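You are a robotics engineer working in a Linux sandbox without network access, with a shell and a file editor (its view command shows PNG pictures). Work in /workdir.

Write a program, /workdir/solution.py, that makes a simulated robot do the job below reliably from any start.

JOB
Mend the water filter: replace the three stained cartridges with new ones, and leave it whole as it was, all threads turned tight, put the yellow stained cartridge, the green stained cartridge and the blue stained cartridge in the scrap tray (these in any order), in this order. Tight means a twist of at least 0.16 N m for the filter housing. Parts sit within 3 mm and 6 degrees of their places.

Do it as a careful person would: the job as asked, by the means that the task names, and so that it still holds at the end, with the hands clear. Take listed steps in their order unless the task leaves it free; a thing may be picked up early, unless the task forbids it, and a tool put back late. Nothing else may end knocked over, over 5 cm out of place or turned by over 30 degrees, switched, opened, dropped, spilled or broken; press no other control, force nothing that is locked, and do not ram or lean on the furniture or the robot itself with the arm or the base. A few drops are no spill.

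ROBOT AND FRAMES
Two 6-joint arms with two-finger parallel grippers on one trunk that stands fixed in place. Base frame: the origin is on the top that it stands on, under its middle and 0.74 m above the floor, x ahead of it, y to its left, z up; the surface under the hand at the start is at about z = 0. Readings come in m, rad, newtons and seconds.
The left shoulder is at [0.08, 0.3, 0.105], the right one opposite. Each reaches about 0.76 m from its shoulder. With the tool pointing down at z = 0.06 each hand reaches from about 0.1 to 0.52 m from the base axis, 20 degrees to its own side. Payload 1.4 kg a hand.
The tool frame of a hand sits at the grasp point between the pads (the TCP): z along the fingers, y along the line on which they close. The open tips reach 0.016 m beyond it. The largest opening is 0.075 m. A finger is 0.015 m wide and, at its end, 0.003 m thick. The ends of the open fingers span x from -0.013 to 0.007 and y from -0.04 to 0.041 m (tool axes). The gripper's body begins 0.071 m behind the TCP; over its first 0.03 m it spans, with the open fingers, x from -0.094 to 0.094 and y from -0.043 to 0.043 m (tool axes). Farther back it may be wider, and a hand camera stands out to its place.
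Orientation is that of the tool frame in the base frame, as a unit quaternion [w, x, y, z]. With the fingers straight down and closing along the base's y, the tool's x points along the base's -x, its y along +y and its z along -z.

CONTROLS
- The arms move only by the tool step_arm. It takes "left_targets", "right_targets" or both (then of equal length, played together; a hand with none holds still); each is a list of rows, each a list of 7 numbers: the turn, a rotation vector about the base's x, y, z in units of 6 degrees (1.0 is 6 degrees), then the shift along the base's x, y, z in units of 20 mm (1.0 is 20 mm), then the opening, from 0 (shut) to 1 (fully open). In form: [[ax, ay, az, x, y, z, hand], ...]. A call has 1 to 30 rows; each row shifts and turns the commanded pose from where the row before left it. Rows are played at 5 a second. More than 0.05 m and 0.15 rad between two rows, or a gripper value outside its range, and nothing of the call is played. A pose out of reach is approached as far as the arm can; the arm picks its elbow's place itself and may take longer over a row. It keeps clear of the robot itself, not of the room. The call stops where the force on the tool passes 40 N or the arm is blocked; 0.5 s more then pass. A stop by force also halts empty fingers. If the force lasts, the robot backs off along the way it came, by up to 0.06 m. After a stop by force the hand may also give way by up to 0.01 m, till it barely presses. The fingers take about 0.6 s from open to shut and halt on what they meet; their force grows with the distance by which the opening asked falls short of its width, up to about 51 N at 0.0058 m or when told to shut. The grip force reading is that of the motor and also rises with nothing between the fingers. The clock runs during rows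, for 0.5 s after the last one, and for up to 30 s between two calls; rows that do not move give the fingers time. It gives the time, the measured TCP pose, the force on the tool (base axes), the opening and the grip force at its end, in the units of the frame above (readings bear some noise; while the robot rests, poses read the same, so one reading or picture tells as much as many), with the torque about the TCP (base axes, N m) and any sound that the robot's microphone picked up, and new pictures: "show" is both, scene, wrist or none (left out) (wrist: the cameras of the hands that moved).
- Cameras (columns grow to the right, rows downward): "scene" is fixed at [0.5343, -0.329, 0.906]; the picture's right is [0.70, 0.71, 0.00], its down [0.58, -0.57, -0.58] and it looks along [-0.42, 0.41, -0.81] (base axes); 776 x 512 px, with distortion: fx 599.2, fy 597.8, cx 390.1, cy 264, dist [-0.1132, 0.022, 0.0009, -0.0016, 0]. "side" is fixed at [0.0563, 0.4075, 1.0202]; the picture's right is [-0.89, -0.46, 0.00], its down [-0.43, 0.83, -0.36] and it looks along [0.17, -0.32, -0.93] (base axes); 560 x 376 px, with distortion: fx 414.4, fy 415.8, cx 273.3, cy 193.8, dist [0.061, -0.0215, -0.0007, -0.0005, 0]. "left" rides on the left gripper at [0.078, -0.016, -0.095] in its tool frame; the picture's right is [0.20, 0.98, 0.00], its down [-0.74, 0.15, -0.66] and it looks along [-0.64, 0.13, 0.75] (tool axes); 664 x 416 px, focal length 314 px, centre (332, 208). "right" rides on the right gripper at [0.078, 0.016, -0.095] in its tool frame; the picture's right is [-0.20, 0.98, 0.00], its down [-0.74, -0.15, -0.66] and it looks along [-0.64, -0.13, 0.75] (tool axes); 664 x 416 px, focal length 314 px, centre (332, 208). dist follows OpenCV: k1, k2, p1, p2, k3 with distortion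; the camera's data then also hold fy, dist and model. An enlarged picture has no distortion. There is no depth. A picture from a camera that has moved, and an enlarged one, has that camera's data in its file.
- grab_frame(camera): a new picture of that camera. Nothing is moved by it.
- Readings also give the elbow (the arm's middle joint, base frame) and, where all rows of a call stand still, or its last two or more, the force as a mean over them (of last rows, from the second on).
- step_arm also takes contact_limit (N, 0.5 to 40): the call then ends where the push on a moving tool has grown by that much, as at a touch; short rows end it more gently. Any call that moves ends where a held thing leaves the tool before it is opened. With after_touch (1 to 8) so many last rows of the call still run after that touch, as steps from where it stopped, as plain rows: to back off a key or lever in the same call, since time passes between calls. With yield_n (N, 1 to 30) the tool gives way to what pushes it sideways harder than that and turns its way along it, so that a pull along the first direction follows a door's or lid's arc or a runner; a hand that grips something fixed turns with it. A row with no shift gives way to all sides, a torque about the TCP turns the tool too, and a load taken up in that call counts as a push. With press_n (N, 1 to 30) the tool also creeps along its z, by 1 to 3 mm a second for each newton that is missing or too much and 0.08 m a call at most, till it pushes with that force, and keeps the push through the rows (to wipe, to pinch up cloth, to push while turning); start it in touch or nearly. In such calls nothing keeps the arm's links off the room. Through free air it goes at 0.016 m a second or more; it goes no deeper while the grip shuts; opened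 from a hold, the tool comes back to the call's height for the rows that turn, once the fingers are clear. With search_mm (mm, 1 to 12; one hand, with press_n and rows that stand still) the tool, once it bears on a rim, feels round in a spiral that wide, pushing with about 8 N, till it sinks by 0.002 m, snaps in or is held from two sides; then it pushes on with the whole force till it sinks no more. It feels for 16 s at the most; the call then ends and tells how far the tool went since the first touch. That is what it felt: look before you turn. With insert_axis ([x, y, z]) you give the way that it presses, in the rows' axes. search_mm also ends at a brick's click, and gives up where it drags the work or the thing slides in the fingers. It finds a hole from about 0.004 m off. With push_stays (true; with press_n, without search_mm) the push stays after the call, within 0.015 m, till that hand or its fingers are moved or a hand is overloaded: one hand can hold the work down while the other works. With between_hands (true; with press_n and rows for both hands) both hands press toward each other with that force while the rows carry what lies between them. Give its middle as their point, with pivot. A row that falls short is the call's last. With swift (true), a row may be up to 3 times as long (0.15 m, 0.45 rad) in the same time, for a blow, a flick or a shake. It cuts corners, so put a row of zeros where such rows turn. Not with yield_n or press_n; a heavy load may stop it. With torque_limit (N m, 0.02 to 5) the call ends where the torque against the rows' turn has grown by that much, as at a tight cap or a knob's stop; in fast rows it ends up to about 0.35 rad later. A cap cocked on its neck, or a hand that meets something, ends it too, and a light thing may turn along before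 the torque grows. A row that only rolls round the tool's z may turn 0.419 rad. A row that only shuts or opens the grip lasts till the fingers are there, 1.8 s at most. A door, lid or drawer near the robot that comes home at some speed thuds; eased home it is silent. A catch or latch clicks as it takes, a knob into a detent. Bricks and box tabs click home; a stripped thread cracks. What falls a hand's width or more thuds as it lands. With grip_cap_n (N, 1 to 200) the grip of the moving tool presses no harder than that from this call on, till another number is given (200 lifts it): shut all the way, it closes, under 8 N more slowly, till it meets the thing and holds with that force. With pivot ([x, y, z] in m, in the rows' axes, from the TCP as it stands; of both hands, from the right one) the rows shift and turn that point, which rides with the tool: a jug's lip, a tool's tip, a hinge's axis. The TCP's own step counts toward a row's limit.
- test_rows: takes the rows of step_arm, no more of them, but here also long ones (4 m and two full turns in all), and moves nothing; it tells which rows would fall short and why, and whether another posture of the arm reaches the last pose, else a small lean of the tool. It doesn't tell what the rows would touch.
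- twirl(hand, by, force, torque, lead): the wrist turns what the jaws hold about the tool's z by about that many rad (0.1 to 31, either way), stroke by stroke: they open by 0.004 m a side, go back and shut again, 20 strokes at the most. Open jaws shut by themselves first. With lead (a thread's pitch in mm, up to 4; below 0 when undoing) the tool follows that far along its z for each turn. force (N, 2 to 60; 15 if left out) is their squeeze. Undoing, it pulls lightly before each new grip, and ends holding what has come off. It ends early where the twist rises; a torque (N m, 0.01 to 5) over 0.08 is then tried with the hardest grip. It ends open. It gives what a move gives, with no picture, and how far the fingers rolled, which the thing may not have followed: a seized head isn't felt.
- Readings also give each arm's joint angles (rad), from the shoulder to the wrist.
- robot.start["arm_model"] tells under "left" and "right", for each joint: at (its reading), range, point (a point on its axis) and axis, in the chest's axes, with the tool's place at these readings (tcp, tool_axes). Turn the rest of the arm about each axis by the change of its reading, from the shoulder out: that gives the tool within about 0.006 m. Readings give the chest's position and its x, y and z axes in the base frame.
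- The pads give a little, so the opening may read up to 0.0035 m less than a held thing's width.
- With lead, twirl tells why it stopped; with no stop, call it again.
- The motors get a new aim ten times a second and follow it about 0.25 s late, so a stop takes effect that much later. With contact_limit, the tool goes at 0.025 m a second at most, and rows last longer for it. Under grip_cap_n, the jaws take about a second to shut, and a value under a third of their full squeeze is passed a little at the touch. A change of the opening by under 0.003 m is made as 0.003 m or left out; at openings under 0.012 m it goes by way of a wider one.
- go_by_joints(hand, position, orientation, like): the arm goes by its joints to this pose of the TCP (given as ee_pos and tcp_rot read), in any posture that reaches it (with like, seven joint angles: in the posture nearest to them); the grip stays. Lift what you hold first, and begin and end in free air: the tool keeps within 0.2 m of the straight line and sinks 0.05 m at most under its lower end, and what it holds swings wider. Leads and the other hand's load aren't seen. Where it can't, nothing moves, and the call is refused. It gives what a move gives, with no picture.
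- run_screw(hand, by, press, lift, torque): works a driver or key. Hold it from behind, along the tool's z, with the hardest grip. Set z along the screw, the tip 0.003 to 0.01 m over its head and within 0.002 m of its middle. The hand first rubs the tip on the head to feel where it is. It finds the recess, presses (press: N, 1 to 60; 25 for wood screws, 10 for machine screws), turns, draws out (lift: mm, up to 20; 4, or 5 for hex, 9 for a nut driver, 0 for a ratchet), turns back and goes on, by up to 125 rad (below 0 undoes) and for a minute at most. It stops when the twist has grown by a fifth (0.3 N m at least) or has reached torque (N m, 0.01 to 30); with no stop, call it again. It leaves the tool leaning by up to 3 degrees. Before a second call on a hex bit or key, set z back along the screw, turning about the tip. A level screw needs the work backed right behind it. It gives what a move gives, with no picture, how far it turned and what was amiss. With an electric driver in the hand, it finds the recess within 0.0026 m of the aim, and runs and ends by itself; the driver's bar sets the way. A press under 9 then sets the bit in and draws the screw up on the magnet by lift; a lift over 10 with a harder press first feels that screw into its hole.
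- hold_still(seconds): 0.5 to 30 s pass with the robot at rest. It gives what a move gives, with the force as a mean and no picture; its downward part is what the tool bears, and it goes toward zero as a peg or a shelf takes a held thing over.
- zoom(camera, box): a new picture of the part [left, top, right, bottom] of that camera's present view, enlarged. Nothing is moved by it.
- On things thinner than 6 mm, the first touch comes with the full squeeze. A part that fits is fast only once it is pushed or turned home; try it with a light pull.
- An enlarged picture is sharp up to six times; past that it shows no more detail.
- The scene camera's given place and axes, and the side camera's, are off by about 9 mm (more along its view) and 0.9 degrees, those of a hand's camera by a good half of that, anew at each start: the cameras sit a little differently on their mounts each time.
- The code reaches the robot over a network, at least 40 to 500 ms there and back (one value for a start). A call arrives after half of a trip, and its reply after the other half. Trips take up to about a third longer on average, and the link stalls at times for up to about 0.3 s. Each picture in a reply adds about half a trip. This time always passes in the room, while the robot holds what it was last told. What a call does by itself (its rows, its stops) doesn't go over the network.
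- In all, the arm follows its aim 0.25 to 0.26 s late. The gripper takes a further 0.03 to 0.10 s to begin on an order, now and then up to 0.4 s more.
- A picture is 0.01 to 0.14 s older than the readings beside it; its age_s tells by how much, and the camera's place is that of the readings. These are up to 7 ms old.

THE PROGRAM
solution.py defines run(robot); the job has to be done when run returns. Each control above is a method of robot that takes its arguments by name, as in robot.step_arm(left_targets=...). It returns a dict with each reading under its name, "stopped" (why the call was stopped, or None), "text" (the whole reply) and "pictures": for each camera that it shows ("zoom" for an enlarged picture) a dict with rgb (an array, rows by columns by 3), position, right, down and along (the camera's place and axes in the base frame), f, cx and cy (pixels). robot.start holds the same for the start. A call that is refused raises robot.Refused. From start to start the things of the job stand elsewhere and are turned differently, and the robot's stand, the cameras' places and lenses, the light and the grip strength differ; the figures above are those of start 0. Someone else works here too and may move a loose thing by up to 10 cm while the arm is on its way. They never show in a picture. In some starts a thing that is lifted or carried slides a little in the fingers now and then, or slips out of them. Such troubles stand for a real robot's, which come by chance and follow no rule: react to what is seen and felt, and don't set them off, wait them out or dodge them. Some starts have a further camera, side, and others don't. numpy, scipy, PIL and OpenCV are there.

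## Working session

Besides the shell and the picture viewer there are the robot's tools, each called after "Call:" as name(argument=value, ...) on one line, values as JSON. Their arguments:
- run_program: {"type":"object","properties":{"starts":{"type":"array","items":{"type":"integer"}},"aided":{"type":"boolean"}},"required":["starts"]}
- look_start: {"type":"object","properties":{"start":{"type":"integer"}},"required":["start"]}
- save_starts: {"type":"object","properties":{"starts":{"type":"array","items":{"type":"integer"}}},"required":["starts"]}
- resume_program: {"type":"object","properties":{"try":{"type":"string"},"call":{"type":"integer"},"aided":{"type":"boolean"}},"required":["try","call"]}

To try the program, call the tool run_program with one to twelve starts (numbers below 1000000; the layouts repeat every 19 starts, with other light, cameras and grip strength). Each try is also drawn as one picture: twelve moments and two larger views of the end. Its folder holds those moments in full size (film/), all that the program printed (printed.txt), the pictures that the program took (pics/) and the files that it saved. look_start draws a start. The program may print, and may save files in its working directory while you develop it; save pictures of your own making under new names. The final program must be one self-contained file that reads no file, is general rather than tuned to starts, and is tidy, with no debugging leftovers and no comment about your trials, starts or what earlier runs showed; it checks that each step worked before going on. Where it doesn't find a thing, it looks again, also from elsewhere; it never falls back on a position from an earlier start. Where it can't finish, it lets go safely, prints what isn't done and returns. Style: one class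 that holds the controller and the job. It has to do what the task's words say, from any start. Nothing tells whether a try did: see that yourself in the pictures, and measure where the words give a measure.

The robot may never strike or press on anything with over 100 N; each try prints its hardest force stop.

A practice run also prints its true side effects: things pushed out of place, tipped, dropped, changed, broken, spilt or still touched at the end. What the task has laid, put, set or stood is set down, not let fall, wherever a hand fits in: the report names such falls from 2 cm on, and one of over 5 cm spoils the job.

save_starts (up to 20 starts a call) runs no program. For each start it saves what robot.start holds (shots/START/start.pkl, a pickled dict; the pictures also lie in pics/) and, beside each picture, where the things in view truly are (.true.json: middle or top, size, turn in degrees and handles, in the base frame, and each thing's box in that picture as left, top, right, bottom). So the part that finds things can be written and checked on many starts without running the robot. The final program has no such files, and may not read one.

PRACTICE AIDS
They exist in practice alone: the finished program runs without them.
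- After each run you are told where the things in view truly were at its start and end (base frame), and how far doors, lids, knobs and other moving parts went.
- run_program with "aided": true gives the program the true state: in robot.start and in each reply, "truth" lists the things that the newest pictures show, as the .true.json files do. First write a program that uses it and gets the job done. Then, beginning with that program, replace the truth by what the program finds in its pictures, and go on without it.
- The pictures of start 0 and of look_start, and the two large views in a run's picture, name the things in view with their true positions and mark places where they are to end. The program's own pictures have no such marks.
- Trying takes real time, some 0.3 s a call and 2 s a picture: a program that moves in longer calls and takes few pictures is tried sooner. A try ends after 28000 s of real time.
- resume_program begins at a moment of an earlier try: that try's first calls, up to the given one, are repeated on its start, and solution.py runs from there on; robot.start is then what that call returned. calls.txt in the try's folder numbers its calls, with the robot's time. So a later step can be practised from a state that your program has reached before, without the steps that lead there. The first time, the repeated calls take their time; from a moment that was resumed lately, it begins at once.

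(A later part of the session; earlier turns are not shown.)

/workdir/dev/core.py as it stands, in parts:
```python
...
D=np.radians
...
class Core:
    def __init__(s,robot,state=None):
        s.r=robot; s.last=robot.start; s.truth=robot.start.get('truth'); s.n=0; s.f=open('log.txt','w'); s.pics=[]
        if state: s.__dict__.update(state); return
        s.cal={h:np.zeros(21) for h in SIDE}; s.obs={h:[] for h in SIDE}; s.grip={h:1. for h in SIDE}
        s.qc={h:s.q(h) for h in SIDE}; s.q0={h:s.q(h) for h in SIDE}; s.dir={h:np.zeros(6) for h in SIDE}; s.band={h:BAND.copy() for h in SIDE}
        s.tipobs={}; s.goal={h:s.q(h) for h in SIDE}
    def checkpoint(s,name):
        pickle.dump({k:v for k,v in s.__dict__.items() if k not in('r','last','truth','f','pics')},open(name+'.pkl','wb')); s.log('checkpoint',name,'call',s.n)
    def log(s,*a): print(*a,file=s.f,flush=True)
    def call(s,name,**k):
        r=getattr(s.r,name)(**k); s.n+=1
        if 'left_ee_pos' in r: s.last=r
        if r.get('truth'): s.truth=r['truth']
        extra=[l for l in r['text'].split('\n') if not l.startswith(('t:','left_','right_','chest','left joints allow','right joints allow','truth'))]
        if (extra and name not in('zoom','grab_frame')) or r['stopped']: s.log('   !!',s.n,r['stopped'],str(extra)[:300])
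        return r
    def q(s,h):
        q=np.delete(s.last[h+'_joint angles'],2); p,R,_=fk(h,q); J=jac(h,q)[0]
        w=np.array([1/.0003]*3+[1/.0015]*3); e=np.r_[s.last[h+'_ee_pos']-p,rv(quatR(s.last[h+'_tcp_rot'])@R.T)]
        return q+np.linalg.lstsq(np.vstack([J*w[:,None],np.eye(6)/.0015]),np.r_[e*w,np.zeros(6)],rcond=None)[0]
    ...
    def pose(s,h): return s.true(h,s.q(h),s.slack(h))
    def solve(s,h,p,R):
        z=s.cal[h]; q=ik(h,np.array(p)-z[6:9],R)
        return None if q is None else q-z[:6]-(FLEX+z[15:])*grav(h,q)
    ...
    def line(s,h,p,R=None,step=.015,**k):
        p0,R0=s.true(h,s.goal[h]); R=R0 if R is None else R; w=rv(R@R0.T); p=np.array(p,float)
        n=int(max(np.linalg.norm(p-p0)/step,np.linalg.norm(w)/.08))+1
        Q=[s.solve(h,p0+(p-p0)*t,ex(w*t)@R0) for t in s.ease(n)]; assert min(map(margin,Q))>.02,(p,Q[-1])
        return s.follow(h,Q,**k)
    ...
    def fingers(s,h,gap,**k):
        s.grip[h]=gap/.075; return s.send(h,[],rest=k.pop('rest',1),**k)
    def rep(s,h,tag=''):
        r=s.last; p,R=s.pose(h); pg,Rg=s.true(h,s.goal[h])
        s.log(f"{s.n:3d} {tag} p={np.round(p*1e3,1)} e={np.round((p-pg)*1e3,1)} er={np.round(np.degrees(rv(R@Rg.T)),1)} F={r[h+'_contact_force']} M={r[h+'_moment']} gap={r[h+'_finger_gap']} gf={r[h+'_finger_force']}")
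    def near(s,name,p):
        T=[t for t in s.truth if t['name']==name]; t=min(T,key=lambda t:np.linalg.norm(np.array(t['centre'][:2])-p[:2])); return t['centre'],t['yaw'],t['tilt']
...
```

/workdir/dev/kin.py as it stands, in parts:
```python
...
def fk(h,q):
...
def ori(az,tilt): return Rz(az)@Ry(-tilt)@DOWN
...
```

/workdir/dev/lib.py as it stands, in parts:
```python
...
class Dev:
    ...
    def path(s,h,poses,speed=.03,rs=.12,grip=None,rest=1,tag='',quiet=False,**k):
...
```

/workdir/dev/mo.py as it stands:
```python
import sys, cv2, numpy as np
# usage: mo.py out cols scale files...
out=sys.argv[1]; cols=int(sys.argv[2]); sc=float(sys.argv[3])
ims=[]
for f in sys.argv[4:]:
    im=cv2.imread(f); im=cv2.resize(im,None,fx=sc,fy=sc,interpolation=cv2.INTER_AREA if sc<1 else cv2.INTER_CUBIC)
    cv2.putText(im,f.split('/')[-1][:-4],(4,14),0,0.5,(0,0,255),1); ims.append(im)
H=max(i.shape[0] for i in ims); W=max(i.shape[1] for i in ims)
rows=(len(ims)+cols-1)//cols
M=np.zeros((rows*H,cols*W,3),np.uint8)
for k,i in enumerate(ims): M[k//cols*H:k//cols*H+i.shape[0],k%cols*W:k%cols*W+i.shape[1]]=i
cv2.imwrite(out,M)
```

```bash
cd /workdir && python3 dev/mo.py dev/m0.png 2 1 runs/010_start12/pics/{231_zoom,232_zoom,234_zoom,236_zoom,226_left,235_right}.png
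```

```text
(no output)
```

View /workdir/dev/m0.png

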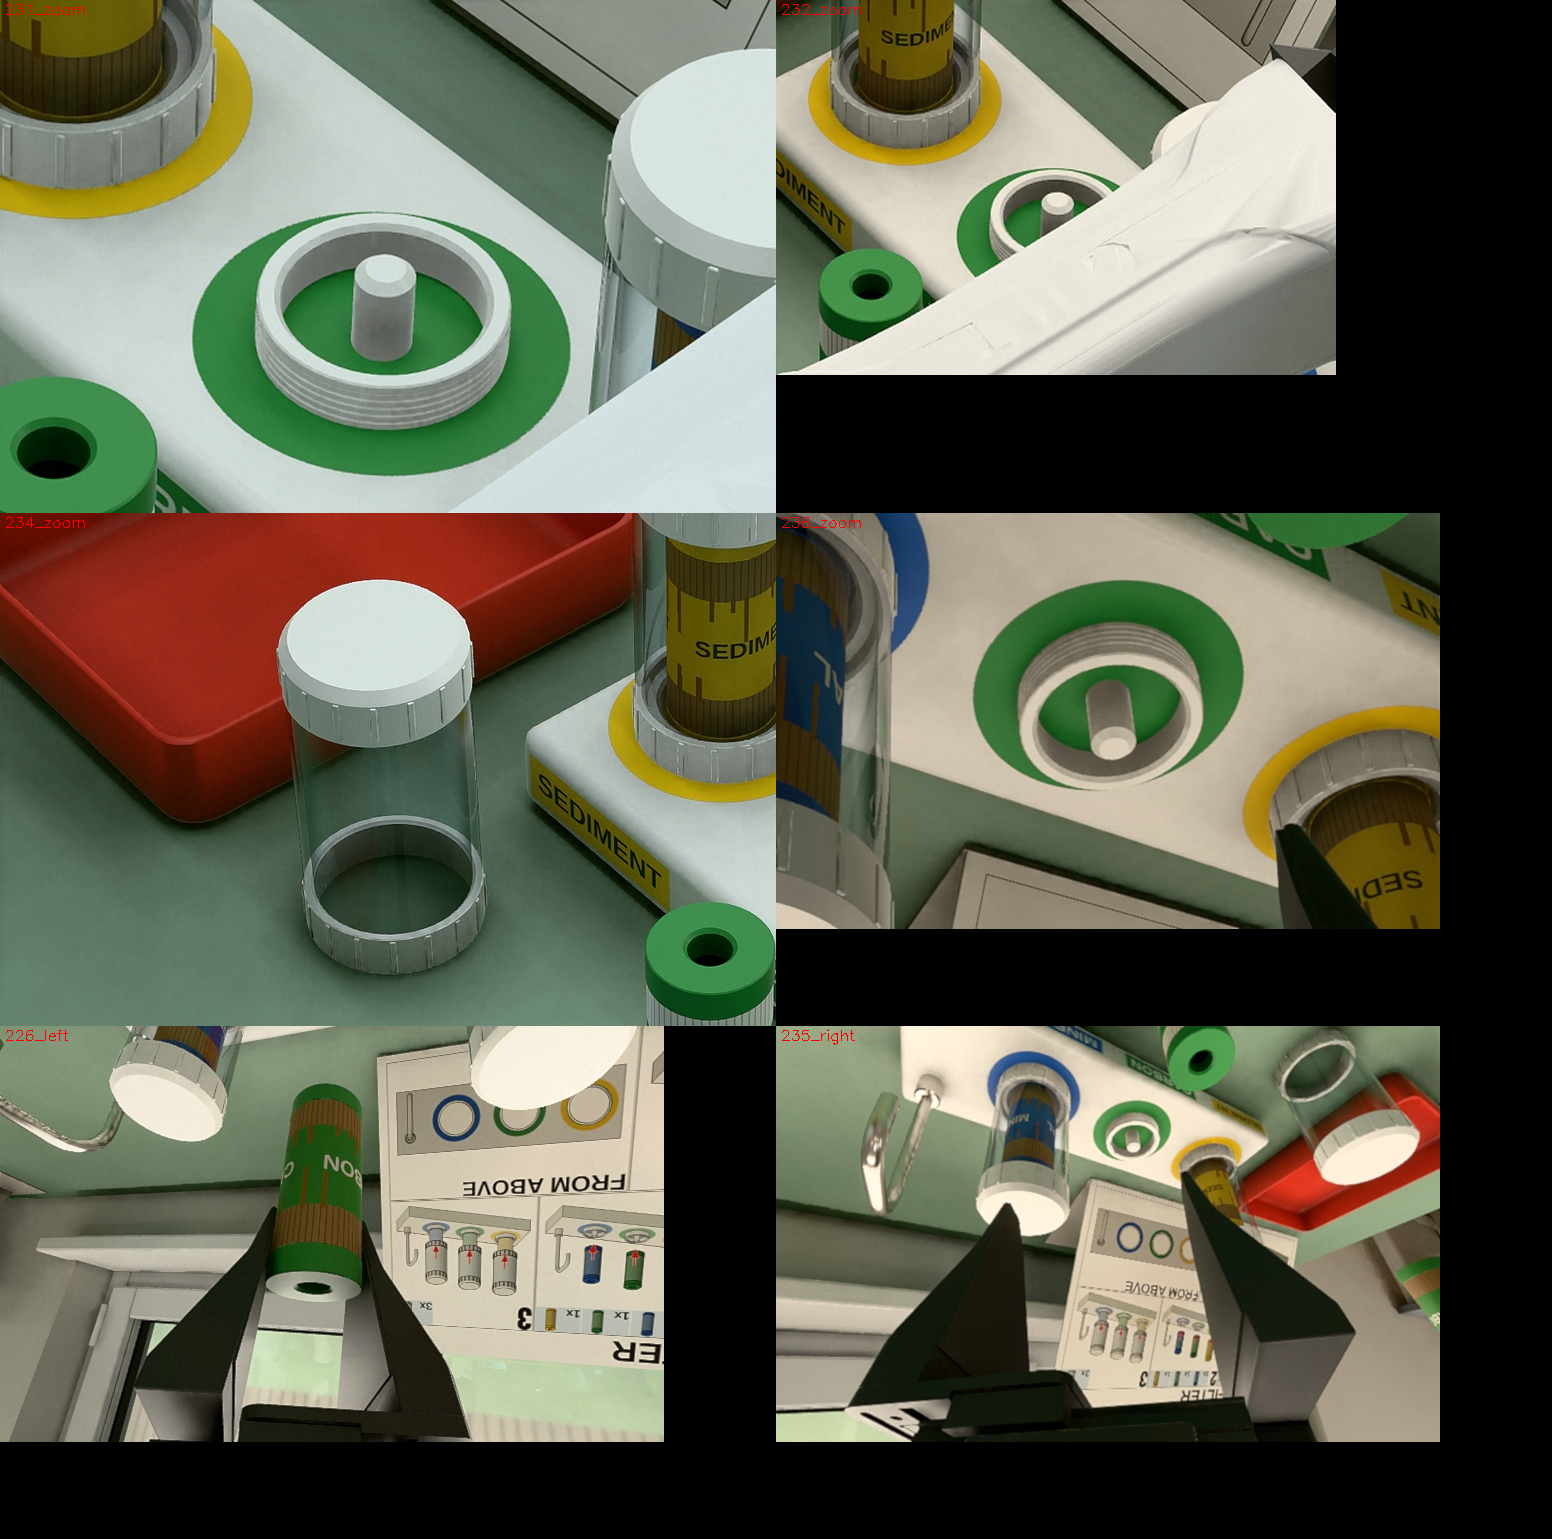

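```bash
cd /workdir
cat > solution.py <<'EOF'
import sys; sys.path.insert(0,'/workdir/dev')
from core import *
def run(robot):
    s=Core(robot,pickle.load(open('/workdir/runs/010_start12/p5.pkl','rb'))); h='left'; S=s.S
    c=S[1]*[1,1,0]; T=D(30); park=np.array([.23,.165,0])
    def tr(tag,name='stained cartridge'):
        s.call('grab_frame',camera='side'); s.rep(h,tag)
        p=s.pose(h)[0]
        s.log('      ',s.near(name,p))
    s.line(h,c+[0,0,.24],ori(D(-25),D(30)))
    s.line(h,c+[0,0,.17],ori(D(-25),D(21)))
    for o in ([0,0],[.003,0],[-.003,0],[0,.003],[0,-.003],[.005,0],[0,.005],[-.005,0],[0,-.005],[0,0]):
        d=c+np.r_[o,0]
        s.line(h,d+[0,0,.16]); s.line(h,d+[0,0,.14],step=.005); tr(f'hover {o}')
        s.line(h,d+[0,0,.109],step=.005); tr('  pushed')
        if o!=[0,0] or s.n<215: s.line(h,c+[0,0,.16],step=.006)
    s.fingers(h,.075,rest=2); tr('open')
    s.line(h,c+[0,0,.2],ori(D(-35),T)); tr('up')
    s.line(h,park+[0,0,.2]); s.line(h,park+[0,0,.107],step=.008); s.fingers(h,.055,rest=3); tr('grip','filter housing')
    s.line(h,park+[0,0,.255],step=.01); s.line(h,c+[0,0,.255]); tr('over','filter housing')
    s.line(h,c+[0,0,.18],step=.006); s.line(h,c+[0,0,.17],ori(D(20),T),show='wrist');  tr('near','filter housing')
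    s.checkpoint('p6')
    for o in ([0,0],[.002,0],[-.002,0],[0,.002],[0,-.002],[.004,0],[0,.004],[-.004,0],[0,-.004]):
        d=c+np.r_[o,0]
        s.line(h,d+[0,0,.175]); s.line(h,d+[0,0,.158],step=.005); tr(f'hover {o}','filter housing')
        s.line(h,d+[0,0,.14],step=.004); tr('  pushed','filter housing')
        s.line(h,c+[0,0,.17],step=.006)
EOF
```

```text
(no output)
```

Call:
resume_program(try="010_start12", call=196, aided=true)

```text
start 12: the program ran to its end; ended at 465 s after 129 calls; force stops 0; side effects: filter housing2 is still touched; picture: runs/011_start12/film.png
truly, at the start (base frame, m): filter cartridge middle [0.144, -0.183, 0.048], turned -75.0 degrees; filter cartridge middle [0.237, 0.015, 0.048], turned 72.0 degrees; filter cartridge middle [0.161, 0.008, 0.048], turned 129.0 degrees; filter housing middle [0.345, 0.137, 0.093], turned -90.0 degrees; filter housing middle [0.345, 0.042, 0.093], turned -90.0 degrees; filter housing middle [0.345, -0.053, 0.093], turned -90.0 degrees; stained cartridge middle [0.345, 0.137, 0.082], turned -90.0 degrees; stained cartridge middle [0.345, 0.042, 0.082], turned -90.0 degrees; stained cartridge middle [0.345, -0.053, 0.082], turned -90.0 degrees; filter scrap top [0.295, 0.315, 0.004], turned -90.0 degrees; leaflet middle [0.546, 0.262, 0.133], turned -89.0 degrees; scrap tray middle [0.295, 0.315, 0.02], turned -90.0 degrees; filter base middle [0.345, 0.015, 0.085], turned -90.0 degrees; limiter ring middle [0.205, -0.535, 0.005], turned -90.0 degrees; swivel spout middle [0.345, -0.613, 0.052], turned 0.0 degrees; spout rest middle [0.345, -0.613, 0.023], turned 0.0 degrees
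truly, at the end (base frame, m): filter cartridge middle [0.144, -0.183, 0.048], turned -75.0 degrees; filter cartridge middle [0.237, 0.015, 0.048], turned 72.0 degrees; filter cartridge middle [0.161, 0.008, 0.048], turned 129.0 degrees; filter housing middle [0.345, 0.137, 0.093], turned -90.0 degrees; filter housing middle [0.342, 0.045, 0.121], turned -4.0 degrees; filter housing middle [0.345, -0.053, 0.093], turned -90.0 degrees; stained cartridge middle [0.345, 0.137, 0.082], turned -90.0 degrees; stained cartridge middle [0.344, 0.042, 0.082], turned -85.0 degrees; stained cartridge middle [0.345, -0.053, 0.082], turned -90.0 degrees; filter scrap top [0.295, 0.315, 0.004], turned -90.0 degrees; filter base middle [0.345, 0.015, 0.085], turned -90.0 degrees; leaflet middle [0.546, 0.262, 0.133], turned -89.0 degrees; scrap tray middle [0.295, 0.315, 0.02], turned -90.0 degrees; limiter ring middle [0.205, -0.535, 0.005], turned -90.0 degrees; swivel spout middle [0.345, -0.613, 0.052], turned 0.0 degrees; spout rest middle [0.345, -0.613, 0.023], turned 0.0 degrees
```

```bash
cd /workdir && cat runs/011_start12/log.txt | cut -c1-150 | paste - - | sed 's/gap=.*gf=[0-9.]*//; s/  */ /g'
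```

```text
201 hover [0, 0] p=[346.1 42.8 133.4] e=[ 1. 0.9 -6.6] er=[0.9 1. 0.2] F=[3.8, -4.7, 2.1] M=[0.09, 0.02, 0.06] 	 ([0.344, 0.044, 0.104], -86.0, 1)
203 pushed p=[346.6 41.4 111.2] e=[ 1.5 -0.5 2.2] er=[-0.1 0.1 0.1] F=[3.2, -3.7, 5.0] M=[0.16, 0.07, 0.05] 	 ([0.345, 0.043, 0.082], -86.0, 1)
207 hover [0.003, 0] p=[348.9 43.3 135.6] e=[ 0.8 1.4 -4.4] er=[0.6 0.8 0. ] F=[3.2, -3.4, 1.7] M=[0.05, -0.01, 0.05] 	 ([0.347, 0.045, 0.106], -86.0, 1)
209 pushed p=[347.4 41.6 111.2] e=[-0.7 -0.3 2.2] er=[-0.4 0.8 -0.1] F=[3.0, -4.1, 5.2] M=[0.16, 0.1, 0.07] 	 ([0.346, 0.043, 0.082], -86.0, 1)
213 hover [-0.003, 0] p=[341.4 42.6 134.3] e=[-0.7 0.7 -5.7] er=[ 0.6 1.3 -0.2] F=[3.8, -2.7, 1.4] M=[0.02, 0.11, -0.07] 	 ([0.34, 0.045, 0.105], -86.0, 1)
215 pushed p=[338.7 44.5 132.2] e=[-3.4 2.6 23.2] er=[-1.3 -1.1 -0.2] F=[1.0, -1.2, 13.2] M=[0.12, 0.18, -0.05] 	 ([0.338, 0.046, 0.101], -86.0, 2)
219 hover [0, 0.003] p=[345.3 46.6 134.3] e=[ 0.3 1.7 -5.8] er=[0.8 1.2 0.1] F=[4.4, -3.7, 2.1] M=[0.11, 0.04, 0.09] 	 ([0.343, 0.048, 0.105], -86.0, 2)
221 pushed p=[342.9 48.1 132. ] e=[-2.2 3.2 23. ] er=[-1.3 -1.3 -0.2] F=[-0.4, -0.5, 12.0] M=[0.09, 0.14, 0.12] 	 ([0.342, 0.05, 0.101], -86.0, 1)
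225 hover [0, -0.003] p=[345.5 40.6 133.9] e=[ 0.4 1.7 -6.1] er=[ 0.6 1.2 -0.2] F=[4.8, -3.1, 1.4] M=[0.06, 0.09, -0.05] 	 ([0.344, 0.043, 0.104], -85.0, 2)
227 pushed p=[346.6 40.1 111.1] e=[1.5 1.2 2.1] er=[-0.1 0.2 -0.2] F=[3.1, -2.5, 4.3] M=[0.06, 0.07, -0.03] 	 ([0.345, 0.042, 0.082], -85.0, 1)
231 hover [0.005, 0] p=[349.2 44.3 136.6] e=[-0.9 2.4 -3.4] er=[0.7 0.9 0.1] F=[2.6, -2.6, 1.0] M=[0.07, 0.05, 0.06] 	 ([0.347, 0.046, 0.107], -85.0, 1)
233 pushed p=[348.5 45.2 131.9] e=[-1.6 3.3 22.9] er=[-1. -1.3 -0.2] F=[-0.1, -2.2, 12.9] M=[0.12, 0.19, 0.02] 	 ([0.347, 0.047, 0.101], -85.0, 2)
237 hover [0, 0.005] p=[346.7 48.7 132.3] e=[ 1.6 1.8 -7.8] er=[0.9 1.1 0.2] F=[4.8, -4.2, 2.3] M=[0.08, 0.06, 0.07] 	 ([0.343, 0.051, 0.103], -85.0, 5)
239 pushed p=[347.6 48. 131.9] e=[ 2.5 1.1 22.8] er=[-1.8 -2.3 0.1] F=[0.6, -1.3, 11.2] M=[0.06, 0.15, 0.06] 	 ([0.346, 0.049, 0.101], -85.0, 1)
243 hover [-0.005, 0] p=[340.1 43.5 134.1] e=[ 0.1 1.6 -5.9] er=[ 1.1 0.9 -0. ] F=[4.9, -3.7, 2.1] M=[0.04, 0.1, -0.02] 	 ([0.338, 0.047, 0.105], -85.0, 4)
245 pushed p=[339.9 43.4 132. ] e=[-0.1 1.5 23. ] er=[-1.3 -1.9 0. ] F=[1.1, 0.2, 11.6] M=[0.09, 0.16, -0.06] 	 ([0.339, 0.046, 0.102], -85.0, 1)
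249 hover [0, -0.005] p=[345.3 38.4 141.5] e=[0.2 1.4 1.5] er=[0.5 0.2 0.1] F=[3.3, -1.7, 1.1] M=[0.05, 0.08, -0.04] 	 ([0.343, 0.041, 0.112], -85.0, 3)
251 pushed p=[346.8 39.9 121.9] e=[ 1.7 2.9 12.9] er=[-0.6 -2. 0.4] F=[0.9, -0.3, 1.2] M=[0.08, 0.1, -0.03] 	 ([0.345, 0.042, 0.091], -84.0, 1)
255 hover [0, 0] p=[346. 46.8 137.4] e=[ 0.9 4.9 -2.6] er=[0.8 0.4 0.4] F=[3.5, -2.8, 1.6] M=[0.09, 0.05, 0.08] 	 ([0.343, 0.048, 0.109], -85.0, 4)
257 pushed p=[347.7 42.7 125. ] e=[ 2.6 0.8 16. ] er=[-2. -2. -0.] F=[0.0, -1.3, 2.3] M=[0.0, 0.02, 0.05] 	 ([0.346, 0.043, 0.092], -85.0, 1)
259 open p=[347.9 42.4 122.5] e=[ 2.8 0.5 13.5] er=[-1.9 -1.9 -0.1] F=[0.3, -0.6, 1.8] M=[0.04, 0.02, 0.06] 	 ([0.345, 0.042, 0.082], -85.0, 0)
261 up p=[348.9 44.7 194.2] e=[ 3.8 2.8 -5.9] er=[0.5 0.5 0.8] F=[-0.8, 0.1, -3.5] M=[-0.04, -0.06, 0.05] 	 ([0.345, 0.042, 0.082], -85.0, 0)
265 grip p=[231.9 167.6 108.1] e=[1.8 2.7 1. ] er=[-0.2 -0. 0.2] F=[1.1, -1.1, 2.9] M=[0.11, 0.09, 0.06] 	 ([0.232, 0.167, 0.06], -60.0, 2)
268 over p=[346.9 45.1 253.3] e=[ 1.8 3.2 -1.8] er=[0.4 0.5 0.1] F=[-4.2, 4.9, -6.9] M=[-0.09, -0.08, -0.1] 	 ([0.347, 0.044, 0.205], -59.0, 2)
271 near p=[345.7 45.7 167.8] e=[ 0.6 3.8 -2.2] er=[ 0.5 0.5 -0.3] F=[-2.9, 5.6, -6.0] M=[-0.08, 0.01, -0.08] 	 ([0.347, 0.046, 0.119], -5.0, 1)
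checkpoint p6 call 271	274 hover [0, 0] p=[345.1 45.3 153.7] e=[ 0. 3.4 -4.4] er=[ 1.1 1.2 -0.1] F=[4.8, -4.6, 2.8] M=[0.04, 0.15, -0.07] 
 ([0.345, 0.046, 0.105], -5.0, 1)	276 pushed p=[343.5 47.7 153.9] e=[-1.6 5.8 13.9] er=[-0.1 -0.6 -0.1] F=[1.5, -2.8, 7.4] M=[-0.03, 0.15, -0.07] 
 ([0.345, 0.048, 0.104], -4.0, 2)	280 hover [0.002, 0] p=[347.5 46. 155.6] e=[ 0.4 4.1 -2.5] er=[1.1 0.4 0.4] F=[2.4, -4.6, 1.5] M=[0.07, 0.03, 0.01] 
 ([0.347, 0.046, 0.107], -4.0, 1)	282 pushed p=[348.9 48.4 153.1] e=[ 1.8 6.5 13. ] er=[ 0.4 -1.6 0.3] F=[1.5, -3.3, 7.8] M=[-0.05, 0.12, 0.04] 
 ([0.348, 0.047, 0.104], -4.0, 3)	286 hover [-0.002, 0] p=[346.1 47.2 155.8] e=[ 3. 5.3 -2.3] er=[ 1.9 -0.2 0.5] F=[3.1, -3.0, 2.2] M=[0.12, 0.03, -0.05] 
 ([0.344, 0.047, 0.108], -4.0, 4)	288 pushed p=[343.3 49.7 155.9] e=[ 0.3 7.8 15.9] er=[ 0.5 -1.7 0.4] F=[1.6, -2.9, 8.6] M=[0.11, 0.13, 0.0] 
 ([0.343, 0.049, 0.106], -4.0, 3)	292 hover [0, 0.002] p=[346.8 48.8 154.9] e=[ 1.7 4.9 -3.1] er=[1.5 0.3 0.6] F=[2.2, -5.7, 2.4] M=[0.04, 0.03, 0.08] 
 ([0.343, 0.048, 0.107], -4.0, 4)	294 pushed p=[344.3 51.2 156. ] e=[-0.8 7.3 16. ] er=[ 0.2 -1.1 -0. ] F=[1.2, -3.8, 8.6] M=[0.07, 0.08, 0.08] 
 ([0.342, 0.049, 0.107], -5.0, 4)	298 hover [0, -0.002] p=[344.2 46. 155.1] e=[-0.8 6.1 -3. ] er=[1.3 0.6 0.4] F=[3.8, -3.4, 3.4] M=[0.08, 0.07, -0.03] 
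 ([0.342, 0.046, 0.107], -4.0, 4)	300 pushed p=[341.6 48.5 156.2] e=[-3.5 8.6 16.2] er=[ 0. -1.3 0.3] F=[1.3, -1.8, 9.7] M=[0.14, 0.14, 0.03] 
 ([0.341, 0.047, 0.107], -4.0, 4)	304 hover [0.004, 0] p=[346.8 50. 154.1] e=[-2.2 8.1 -3.9] er=[1.4 0.7 0.5] F=[2.1, -5.4, 4.7] M=[0.09, 0.08, 0.04] 
 ([0.344, 0.048, 0.107], -4.0, 5)	306 pushed p=[345. 51.2 156. ] e=[-4.1 9.3 16. ] er=[ 0.1 -0.7 0.2] F=[0.7, -3.4, 9.9] M=[0.12, 0.16, 0.09] 
 ([0.343, 0.05, 0.107], -4.0, 5)	310 hover [0, 0.004] p=[345.9 49.6 154.9] e=[ 0.8 3.7 -3.1] er=[1.3 0.6 0.3] F=[2.7, -4.8, 3.8] M=[0.09, 0.03, 0.05] 
 ([0.342, 0.048, 0.107], -4.0, 5)	312 pushed p=[343.1 52. 156.1] e=[-1.9 6.1 16.1] er=[-0.3 -1.2 0. ] F=[0.3, -3.7, 8.8] M=[0.13, 0.09, 0.04] 
 ([0.341, 0.05, 0.107], -5.0, 5)	316 hover [-0.004, 0] p=[342.9 46.3 155. ] e=[ 1.8 4.4 -3.1] er=[0.9 0.2 0.4] F=[4.6, -4.1, 3.4] M=[0.07, 0.09, -0.02] 
 ([0.341, 0.045, 0.107], -4.0, 4)	318 pushed p=[340. 47.9 156.4] e=[-1.1 6. 16.4] er=[-0. -1.7 0.2] F=[1.0, -2.7, 9.0] M=[0.18, 0.15, -0.02] 
 ([0.34, 0.047, 0.107], -4.0, 4)	322 hover [0, -0.004] p=[344.7 43.2 155. ] e=[-0.4 5.3 -3. ] er=[1.4 0.3 0.2] F=[3.3, -3.9, 1.7] M=[0.08, 0.06, -0.06] 
 ([0.343, 0.042, 0.107], -4.0, 4)	324 pushed p=[342.4 44.9 156.2] e=[-2.7 7. 16.2] er=[ 0.2 -1.2 0.2] F=[1.7, -3.3, 9.7] M=[0.2, 0.18, 0.03] 
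 ([0.342, 0.044, 0.107], -4.0, 4)	
```

```bash
cd /workdir && sed -n '240,262p' runs/011_start12/calls.txt | cut -c1-200; python3 dev/mo.py dev/m0.png 3 0.9 $(ls runs/011_start12/pics/*side.png | sed -n '16,21p')
```

```text
240 351.9 s step_arm
241 352.9 s step_arm
242 354.8 s step_arm
243 354.9 s grab_frame
244 357.3 s step_arm
245 357.4 s grab_frame
246 360.2 s step_arm
247 361.2 s step_arm
248 363.1 s step_arm
249 363.2 s grab_frame
250 365.6 s step_arm
251 365.7 s grab_frame
252 368.5 s step_arm
253 369.5 s step_arm
254 371.4 s step_arm
255 371.5 s grab_frame
256 373.9 s step_arm
257 374.0 s grab_frame
258 375.5 s step_arm
259 375.7 s grab_frame
260 378.0 s step_arm
261 378.2 s grab_frame
262 381.5 s step_arm
```

View /workdir/dev/m0.png

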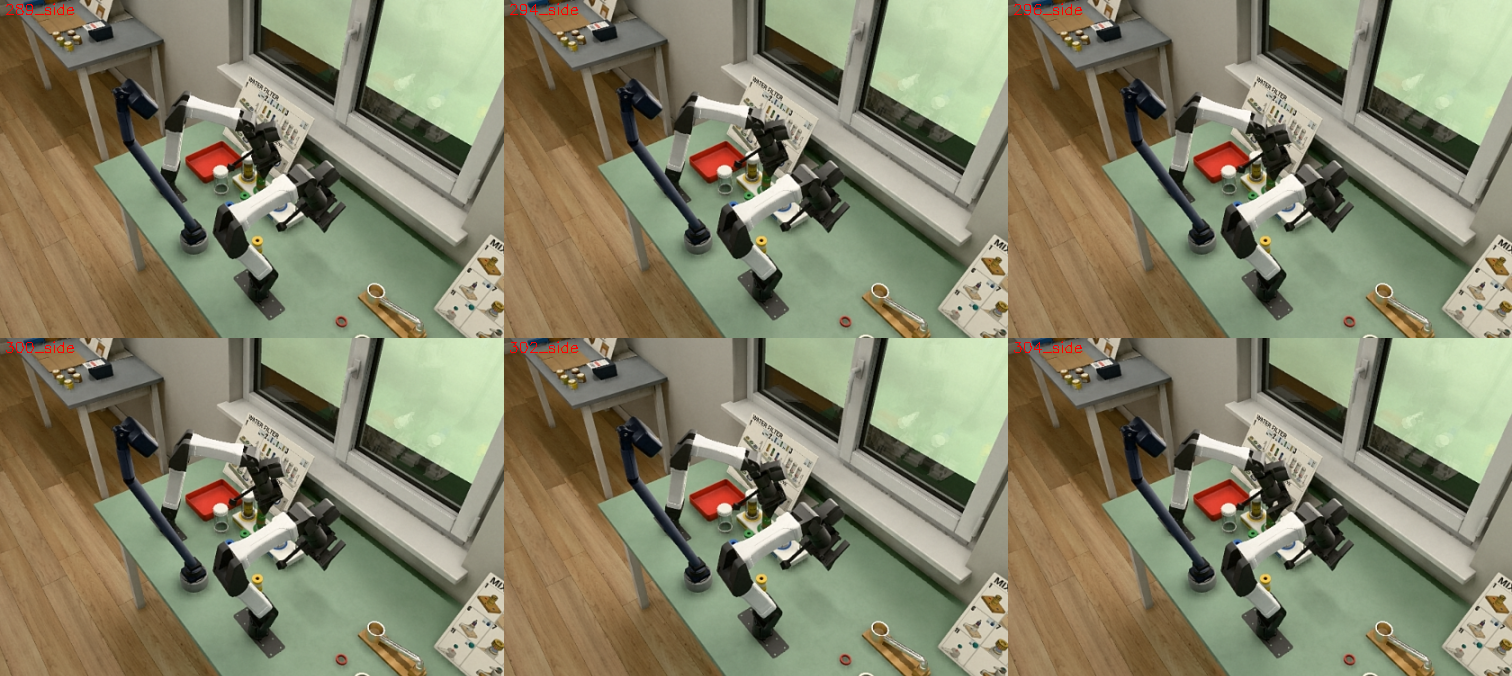

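```bash
cd /workdir && cat > solution.py <<'EOF'
import sys; sys.path.insert(0,'/workdir/dev')
from core import *
def run(robot):
    s=Core(robot,pickle.load(open('/workdir/runs/010_start12/p5.pkl','rb'))); h='left'; S=s.S
    c=S[1]*[1,1,0]; T=D(30); park=np.array([.23,.165,0])
    def tr(tag,name='stained cartridge'):
        s.rep(h,tag); s.log('   qc-q',np.round((s.qc[h]-s.q(h))*1e3),'dir',np.round(s.dir[h],1),'q',np.round(s.q(h),3))
        if s.n>243: s.log([l for l in s.last['text'].split('\n') if not l.startswith(('right','chest','truth'))])
        s.call('grab_frame',camera='side'); 
    s.line(h,c+[0,0,.24],ori(D(-25),D(30)))
    s.line(h,c+[0,0,.17],ori(D(-25),D(21)))
    for o in ([0,0],[.003,0],[-.003,0],[0,.003],[0,-.003],[.005,0],[0,.005],[-.005,0],[0,-.005],[0,0]):
        d=c+np.r_[o,0]
        s.line(h,d+[0,0,.16]); s.line(h,d+[0,0,.14],step=.005); tr(f'hover {o}')
        s.line(h,d+[0,0,.109],step=.005); tr('  pushed')
        if o!=[0,0] or s.n<215: s.line(h,c+[0,0,.16],step=.006)
    s.call('hold_still',seconds=3); tr('held')
EOF
```

```text
(no output)
```

Call:
resume_program(try="010_start12", call=196, aided=true)

```text
start 12: the program ran to its end; ended at 378 s after 63 calls; force stops 0; side effects: filter green spent is still touched; picture: runs/012_start12/film.png
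truly, at the start (base frame, m): filter cartridge middle [0.144, -0.183, 0.048], turned -75.0 degrees; filter cartridge middle [0.237, 0.015, 0.048], turned 72.0 degrees; filter cartridge middle [0.161, 0.008, 0.048], turned 129.0 degrees; filter housing middle [0.345, 0.137, 0.093], turned -90.0 degrees; filter housing middle [0.345, 0.042, 0.093], turned -90.0 degrees; filter housing middle [0.345, -0.053, 0.093], turned -90.0 degrees; stained cartridge middle [0.345, 0.137, 0.082], turned -90.0 degrees; stained cartridge middle [0.345, 0.042, 0.082], turned -90.0 degrees; stained cartridge middle [0.345, -0.053, 0.082], turned -90.0 degrees; filter scrap top [0.295, 0.315, 0.004], turned -90.0 degrees; leaflet middle [0.546, 0.262, 0.133], turned -89.0 degrees; scrap tray middle [0.295, 0.315, 0.02], turned -90.0 degrees; filter base middle [0.345, 0.015, 0.085], turned -90.0 degrees; limiter ring middle [0.205, -0.535, 0.005], turned -90.0 degrees; swivel spout middle [0.345, -0.613, 0.052], turned 0.0 degrees; spout rest middle [0.345, -0.613, 0.023], turned 0.0 degrees
truly, at the end (base frame, m): filter cartridge middle [0.144, -0.183, 0.048], turned -75.0 degrees; filter cartridge middle [0.237, 0.015, 0.048], turned 72.0 degrees; filter cartridge middle [0.161, 0.008, 0.048], turned 129.0 degrees; filter housing middle [0.345, 0.137, 0.093], turned -90.0 degrees; filter housing middle [0.23, 0.165, 0.059], turned -59.0 degrees; filter housing middle [0.345, -0.053, 0.093], turned -90.0 degrees; stained cartridge middle [0.345, 0.137, 0.082], turned -90.0 degrees; stained cartridge middle [0.345, 0.043, 0.09], turned -85.0 degrees; filter scrap top [0.295, 0.315, 0.004], turned -90.0 degrees; filter base middle [0.345, 0.015, 0.085], turned -90.0 degrees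; leaflet middle [0.546, 0.262, 0.133], turned -89.0 degrees; scrap tray middle [0.295, 0.315, 0.02], turned -90.0 degrees; limiter ring middle [0.205, -0.535, 0.005], turned -90.0 degrees; swivel spout middle [0.345, -0.613, 0.052], turned 0.0 degrees; spout rest middle [0.345, -0.613, 0.023], turned 0.0 degrees; glide ring middle [0.205, -0.625, 0.004], turned -90.0 degrees
```

```bash
cd /workdir && cat runs/012_start12/log.txt | cut -c1-600 | sed 's/gap=.*gf=[0-9.]*//; s/  */ /g'
```

```text
200 hover [0, 0] p=[346.3 42.1 133.4] e=[ 1.2 0.2 -6.7] er=[0.9 0.9 0.3] F=[4.1, -3.8, 1.7] M=[0.09, 0.02, 0.09] 
 qc-q [ -5. -37. 24. -27. -17. -15.] dir [-1. -1. 1. -1. -1. -1.] q [0.71 0.322 1.418 1.13 1.673 0.324]
202 pushed p=[346.5 41.3 111.2] e=[ 1.4 -0.6 2.1] er=[0. 0. 0.3] F=[3.2, -3.8, 5.0] M=[0.16, 0.07, 0.05] 
 qc-q [ -5. -18. 32. -30. -15. -16.] dir [-1. -0.9 1. -1. -1. -1. ] q [0.711 0.299 1.54 1.007 1.672 0.324]
206 hover [0.003, 0] p=[348.7 42.8 135.8] e=[ 0.6 0.9 -4.2] er=[0.6 0.8 0.1] F=[2.8, -3.4, 1.9] M=[0.08, 0.06, 0.07] 
 qc-q [ -4. -29. 23. -28. -13. -11.] dir [-1. -1. 1. -1. -1. -1.] q [0.704 0.321 1.41 1.13 1.668 0.314]
208 pushed p=[347.5 41.5 111.2] e=[-0.6 -0.4 2.1] er=[-0.2 0.7 -0.1] F=[3.1, -3.8, 4.6] M=[0.14, 0.07, 0.08] 
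 qc-q [ -3. -18. 34. -38. -3. -11.] dir [-1. -0.9 1. -1. -1. -1. ] q [0.704 0.306 1.53 1.014 1.658 0.314]
212 hover [-0.003, 0] p=[341.5 42.3 134.6] e=[-0.6 0.4 -5.5] er=[ 0.6 1.3 -0.1] F=[3.8, -2.7, 1.4] M=[0.02, 0.11, -0.07] 
 qc-q [ 8. -32. 23. -31. 13. 15.] dir [ 1. -1. 1. -1. 0.4 1. ] q [0.718 0.303 1.438 1.124 1.67 0.328]
214 pushed p=[338.5 44.3 132.2] e=[-3.6 2.4 23.1] er=[-1.3 -1.1 -0.2] F=[0.8, 0.0, 12.2] M=[0.14, 0.13, -0.07] 
 qc-q [ 7. 28. 45. -62. 11. 14.] dir [ 1. -0.9 1. -1. 0.4 1. ] q [0.72 0.241 1.545 1.031 1.672 0.329]
218 hover [0, 0.003] p=[345.2 46.9 133.3] e=[ 0.1 1.9 -6.8] er=[1.1 1.3 0. ] F=[4.3, -3.9, 2.2] M=[0.06, 0.03, 0.05] 
 qc-q [ -3. -36. 23. -33. -13. -9.] dir [-1. -1. 1. -1. -1. -1.] q [0.702 0.305 1.44 1.122 1.667 0.311]
220 pushed p=[343. 48.4 131.9] e=[-2.1 3.5 22.9] er=[-0.9 -1.3 -0.3] F=[-0.6, -1.6, 13.8] M=[0.11, 0.16, 0.03] 
 qc-q [ -4. 25. 49. -64. -13. -5.] dir [-1. -0.8 1. -1. -1. -1. ] q [0.703 0.243 1.543 1.028 1.667 0.307]
224 hover [0, -0.003] p=[345.7 40.7 134.9] e=[ 0.6 1.8 -5.1] er=[ 0.6 1. -0. ] F=[4.6, -3.0, 1.4] M=[0.06, 0.09, -0.04] 
 qc-q [ 12. -29. 19. -27. 16. 17.] dir [ 1. -1. 1. -1. 0.7 1. ] q [0.716 0.312 1.426 1.119 1.672 0.326]
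226 pushed p=[347. 39.9 111.2] e=[1.9 1. 2.2] er=[-0. 0.1 0. ] F=[3.1, -2.5, 4.3] M=[0.05, 0.07, -0.02] 
 qc-q [ 12. -16. 30. -30. 14. 17.] dir [ 1. -0.9 1. -1. 0.7 1. ] q [0.716 0.296 1.545 0.996 1.674 0.327]
230 hover [0.005, 0] p=[349.4 45.1 133.3] e=[-0.7 3.1 -6.7] er=[1. 1. 0.1] F=[3.4, -3.0, 0.9] M=[0.07, 0.04, 0.05] 
 qc-q [ -3. -25. 9. -24. -15. -9.] dir [-1. -1. 1. -1. -1. -1.] q [0.7 0.314 1.431 1.114 1.669 0.309]
232 pushed p=[348.4 45.5 132.1] e=[-1.7 3.6 23.1] er=[-1. -1.5 -0.3] F=[0.1, -2.0, 12.6] M=[0.12, 0.19, 0.02] 
 qc-q [ -4. 27. 44. -58. -15. -5.] dir [-1. -0.9 1. -1. -1. -1. ] q [0.7 0.259 1.525 1.022 1.668 0.305]
236 hover [0, 0.005] p=[346.5 49.1 133.2] e=[ 1.4 2.2 -6.8] er=[ 1.1 1.2 -0.1] F=[4.1, -4.0, 1.7] M=[0.08, 0.04, 0.07] 
 qc-q [ -1. -38. 25. -31. -14. -6.] dir [-1. -1. 1. -1. -1. -1.] q [0.696 0.295 1.456 1.108 1.667 0.304]
238 pushed p=[347.6 48.3 132. ] e=[ 2.5 1.4 23. ] er=[-1.6 -2.1 0. ] F=[0.1, -1.1, 12.0] M=[0.07, 0.15, 0.01] 
 qc-q [ -1. 25. 46. -41. -14. -7.] dir [-1. -0.8 1. -1. -1. -1. ] q [0.696 0.232 1.562 0.993 1.667 0.305]
242 hover [-0.005, 0] p=[340.4 43.7 133. ] e=[ 0.3 1.8 -7. ] er=[ 1.3 1. -0.2] F=[4.3, -3.1, 1.7] M=[0.05, 0.09, -0.07] 
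 qc-q [ 8. -35. 20. -29. 12. 19.] dir [ 1. -1. 1. -1. 1. 1.] q [0.722 0.288 1.466 1.104 1.682 0.327]
244 pushed p=[340. 43.7 132.1] e=[-0.1 1.8 23. ] er=[-1.2 -1.9 -0.2] F=[0.3, -0.7, 11.8] M=[0.12, 0.14, -0.06] 
 qc-q [ 7. 26. 47. -52. 12. 19.] dir [ 1. -0.8 1. -1. 1. 1. ] q [0.723 0.227 1.567 1.002 1.682 0.328]
['t: 357.3', 'left_ee_pos: [0.3436, 0.0557, 0.1259]', 'left_tcp_rot: [0.176, 0.184, 0.966, -0.039]', 'left_contact_force: [0.3, -0.7, 11.8]', 'left_moment: [0.12, 0.14, -0.06]', 'left_finger_gap: 0.0355', 'left_finger_force: 21.1', 'left_joint angles: [0.723, 0.227, 0.0, 1.567, 1.002, 1.682, 0.328]', 'left_elbow: [0.12, 0.2471, 0.3621]', "left joints allow a turn about the tool's z of: [2.443, -1.745]"]
248 hover [0, -0.005] p=[345.1 38.8 141.9] e=[-0. 1.9 1.9] er=[0.6 0.2 0.1] F=[3.1, -2.1, 2.0] M=[0.06, 0.06, -0.06] 
 qc-q [ 7. -19. 31. -39. 10. 14.] dir [ 1. -1. 1. -1. 1. 1.] q [0.724 0.298 1.421 1.119 1.684 0.333]
['t: 363.1', 'left_ee_pos: [0.3485, 0.0507, 0.1383]', 'left_tcp_rot: [0.159, 0.183, 0.97, -0.028]', 'left_contact_force: [3.1, -2.1, 2.0]', 'left_moment: [0.06, 0.06, -0.06]', 'left_finger_gap: 0.0355', 'left_finger_force: 21.3', 'left_joint angles: [0.724, 0.298, 0.0, 1.421, 1.119, 1.684, 0.333]', 'left_elbow: [0.133, 0.2349, 0.357]', "left joints allow a turn about the tool's z of: [2.443, -1.745]"]
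250 pushed p=[348. 38.8 111.3] e=[2.9 1.9 2.2] er=[ 0.6 -0.5 0.4] F=[3.8, -3.1, 4.7] M=[0.06, 0.08, -0.02] 
 qc-q [ 8. -15. 29. -29. 2. 13.] dir [ 1. -0.8 1. -1. 1. 1. ] q [0.723 0.293 1.551 0.984 1.692 0.334]
['t: 365.6', 'left_ee_pos: [0.3509, 0.0506, 0.1075]', 'left_tcp_rot: [0.165, 0.181, 0.969, -0.027]', 'left_contact_force: [3.8, -3.1, 4.7]', 'left_moment: [0.06, 0.08, -0.02]', 'left_finger_gap: 0.0355', 'left_finger_force: 20.8', 'left_joint angles: [0.724, 0.293, 0.0, 1.552, 0.984, 1.691, 0.333]', 'left_elbow: [0.1318, 0.236, 0.358]', "left joints allow a turn about the tool's z of: [2.443, -1.745]"]
254 hover [0, 0] p=[345.8 45.1 134.4] e=[ 0.7 3.2 -5.7] er=[1.3 0.8 0.3] F=[4.3, -3.6, 1.6] M=[0.09, 0.05, 0.07] 
 qc-q [ -3. -30. 19. -30. -13. -10.] dir [-1. -1. 1. -1. -0.5 -1. ] q [0.708 0.293 1.455 1.101 1.678 0.318]
['t: 371.4', 'left_ee_pos: [0.3493, 0.0577, 0.1308]', 'left_tcp_rot: [0.153, 0.184, 0.971, -0.025]', 'left_contact_force: [4.3, -3.6, 1.6]', 'left_moment: [0.09, 0.05, 0.07]', 'left_finger_gap: 0.0355', 'left_finger_force: 20.8', 'left_joint angles: [0.709, 0.293, 0.0, 1.454, 1.101, 1.677, 0.319]', 'left_elbow: [0.133, 0.2371, 0.358]', "left joints allow a turn about the tool's z of: [2.443, -1.745]"]
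256 pushed p=[347. 42.3 122.1] e=[ 1.9 0.4 13. ] er=[-1.5 -1.8 0.2] F=[0.2, -1.1, 2.1] M=[0.03, 0.02, 0.05] 
 qc-q [ -3. 19. 14. -10. -7. -12.] dir [-1. -0.8 1. -1. -0.5 -1. ] q [0.709 0.244 1.587 0.957 1.672 0.32 ]
['t: 373.9', 'left_ee_pos: [0.3507, 0.0547, 0.1159]', 'left_tcp_rot: [0.177, 0.181, 0.966, -0.043]', 'left_contact_force: [0.2, -1.1, 2.1]', 'left_moment: [0.03, 0.02, 0.05]', 'left_finger_gap: 0.0355', 'left_finger_force: 20.7', 'left_joint angles: [0.709, 0.244, 0.0, 1.587, 0.956, 1.672, 0.319]', 'left_elbow: [0.1242, 0.2451, 0.3611]', "left joints allow a turn about the tool's z of: [2.443, -1.745]"]
258 held p=[347. 42.4 121.3] e=[ 1.9 0.5 12.3] er=[-1.5 -1.8 0.2] F=[0.1, -1.8, 1.1] M=[0.05, 0.05, 0.02] 
 qc-q [ -3. 18. 13. -9. -6. -11.] dir [-1. -0.8 1. -1. -0.5 -1. ] q [0.708 0.245 1.589 0.955 1.671 0.319]
['t: 377.7', 'left_ee_pos: [0.3507, 0.0548, 0.115]', 'left_tcp_rot: [0.177, 0.181, 0.966, -0.043]', 'left_contact_force: [0.1, -1.8, 1.1]', 'left_mean force: [0.14, -1.14, 1.45]', 'left_moment: [0.05, 0.05, 0.02]', 'left_finger_gap: 0.0355', 'left_finger_force: 21.1', 'left_joint angles: [0.709, 0.244, 0.0, 1.588, 0.955, 1.67, 0.319]', 'left_elbow: [0.1242, 0.2451, 0.3611]']
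```

```bash
cd /workdir && python3 - <<'EOF'
import re
s=open('dev/core.py').read()
s=s.replace("""        if r.get('truth'): s.truth=r['truth']
""","""        if r.get('truth'): s.truth=r['truth']
        if name=='step_arm':
            h='left' if 'left_targets' in k else 'right'
            pickle.dump((s.n,h,s.q(h),s.qc[h].copy(),s.dir[h].copy(),r[h+'_contact_force'],r[h+'_moment'],r.get(h+'_mean force'),[x for x in k if x not in('show',h+'_targets')]),s.tf); s.tf.flush()
""")
s=s.replace("s.pics=[]\n","s.pics=[]; s.tf=open('trace.pkl','wb')\n").replace("'f','pics')","'f','pics','tf')")
open('dev/core.py','w').write(s)
EOF
cat > solution.py <<'EOF'
import sys; sys.path.insert(0,'/workdir/dev')
from core import *
def run(robot):
    s=Core(robot,pickle.load(open('/workdir/runs/011_start12/p6.pkl','rb'))); h='left'; S=s.S
    c=S[1]*[1,1,0]; T=D(30); R=ori(D(20),T)
    def tr(tag,name='filter housing'):
        s.call('grab_frame',camera='side'); s.rep(h,tag)
        s.log('      ',s.near(name,s.pose(h)[0]),'qc-q',np.round((s.qc[h]-s.q(h))*1e3),s.last['t'])
    s.fingers(h,.052,rest=2)
    for o in ([0,-.003],[.003,-.003],[-.003,-.003],[0,.001],[0,-.007],[.005,0]):
        d=c+np.r_[o,0]
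        s.line(h,d+[0,0,.185],R); s.line(h,d+[0,0,.162],step=.005); tr(f'hover {o}')
        Rt=s.pose(h)[1]; Rr=fk(h,s.q(h))[1]; ax=Rr@Rt.T@[0,0,-1]
        r=s.call('step_arm',left_targets=[[0]*6+[s.grip[h]]]*2,press_n=6,search_mm=5,insert_axis=list(map(float,ax))); tr('  search')
        s.call('step_arm',left_targets=[[0,0,0,0,0,.5,s.grip[h]]]*3); tr('  up')
        q=s.solve(h,c+[0,0,.19],R); p,Rr,_=fk(h,q); x=Rot.from_matrix(Rr).as_quat()
        s.call('go_by_joints',hand=h,position=list(map(float,p)),orientation=[float(x[i]) for i in(3,0,1,2)]); s.qc[h]=q; s.goal[h]=q; tr('  joints')
EOF
```

```text
(no output)
```

Call:
resume_program(try="011_start12", call=271, aided=true)

```text
start 12: the program ran to its end; ended at 544 s after 55 calls; force stops 0; side effects: filter housing2 is still touched; picture: runs/013_start12/film.png
truly, at the start (base frame, m): filter cartridge middle [0.144, -0.183, 0.048], turned -75.0 degrees; filter cartridge middle [0.237, 0.015, 0.048], turned 72.0 degrees; filter cartridge middle [0.161, 0.008, 0.048], turned 129.0 degrees; filter housing middle [0.345, 0.137, 0.093], turned -90.0 degrees; filter housing middle [0.345, 0.042, 0.093], turned -90.0 degrees; filter housing middle [0.345, -0.053, 0.093], turned -90.0 degrees; stained cartridge middle [0.345, 0.137, 0.082], turned -90.0 degrees; stained cartridge middle [0.345, 0.042, 0.082], turned -90.0 degrees; stained cartridge middle [0.345, -0.053, 0.082], turned -90.0 degrees; filter scrap top [0.295, 0.315, 0.004], turned -90.0 degrees; leaflet middle [0.546, 0.262, 0.133], turned -89.0 degrees; scrap tray middle [0.295, 0.315, 0.02], turned -90.0 degrees; filter base middle [0.345, 0.015, 0.085], turned -90.0 degrees; limiter ring middle [0.205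, -0.535, 0.005], turned -90.0 degrees; swivel spout middle [0.345, -0.613, 0.052], turned 0.0 degrees; spout rest middle [0.345, -0.613, 0.023], turned 0.0 degrees
truly, at the end (base frame, m): filter cartridge middle [0.144, -0.183, 0.048], turned -75.0 degrees; filter cartridge middle [0.237, 0.015, 0.048], turned 72.0 degrees; filter cartridge middle [0.161, 0.008, 0.048], turned 129.0 degrees; filter housing middle [0.345, 0.137, 0.093], turned -90.0 degrees; filter housing middle [0.344, 0.041, 0.146], turned -6.0 degrees; filter housing middle [0.345, -0.053, 0.093], turned -90.0 degrees; stained cartridge middle [0.345, 0.137, 0.082], turned -90.0 degrees; stained cartridge middle [0.342, 0.041, 0.083], turned -82.0 degrees; filter scrap top [0.295, 0.315, 0.004], turned -90.0 degrees; filter base middle [0.345, 0.015, 0.085], turned -90.0 degrees; leaflet middle [0.546, 0.262, 0.133], turned -89.0 degrees; limiter ring middle [0.205, -0.535, 0.005], turned -90.0 degrees; scrap tray middle [0.295, 0.315, 0.02], turned -90.0 degrees; swivel spout middle [0.345, -0.613, 0.052], turned 0.0 degrees; spout rest middle [0.345, -0.613, 0.023], turned 0.0 degrees; glide ring middle [0.205, -0.625, 0.004], turned -90.0 degrees
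```

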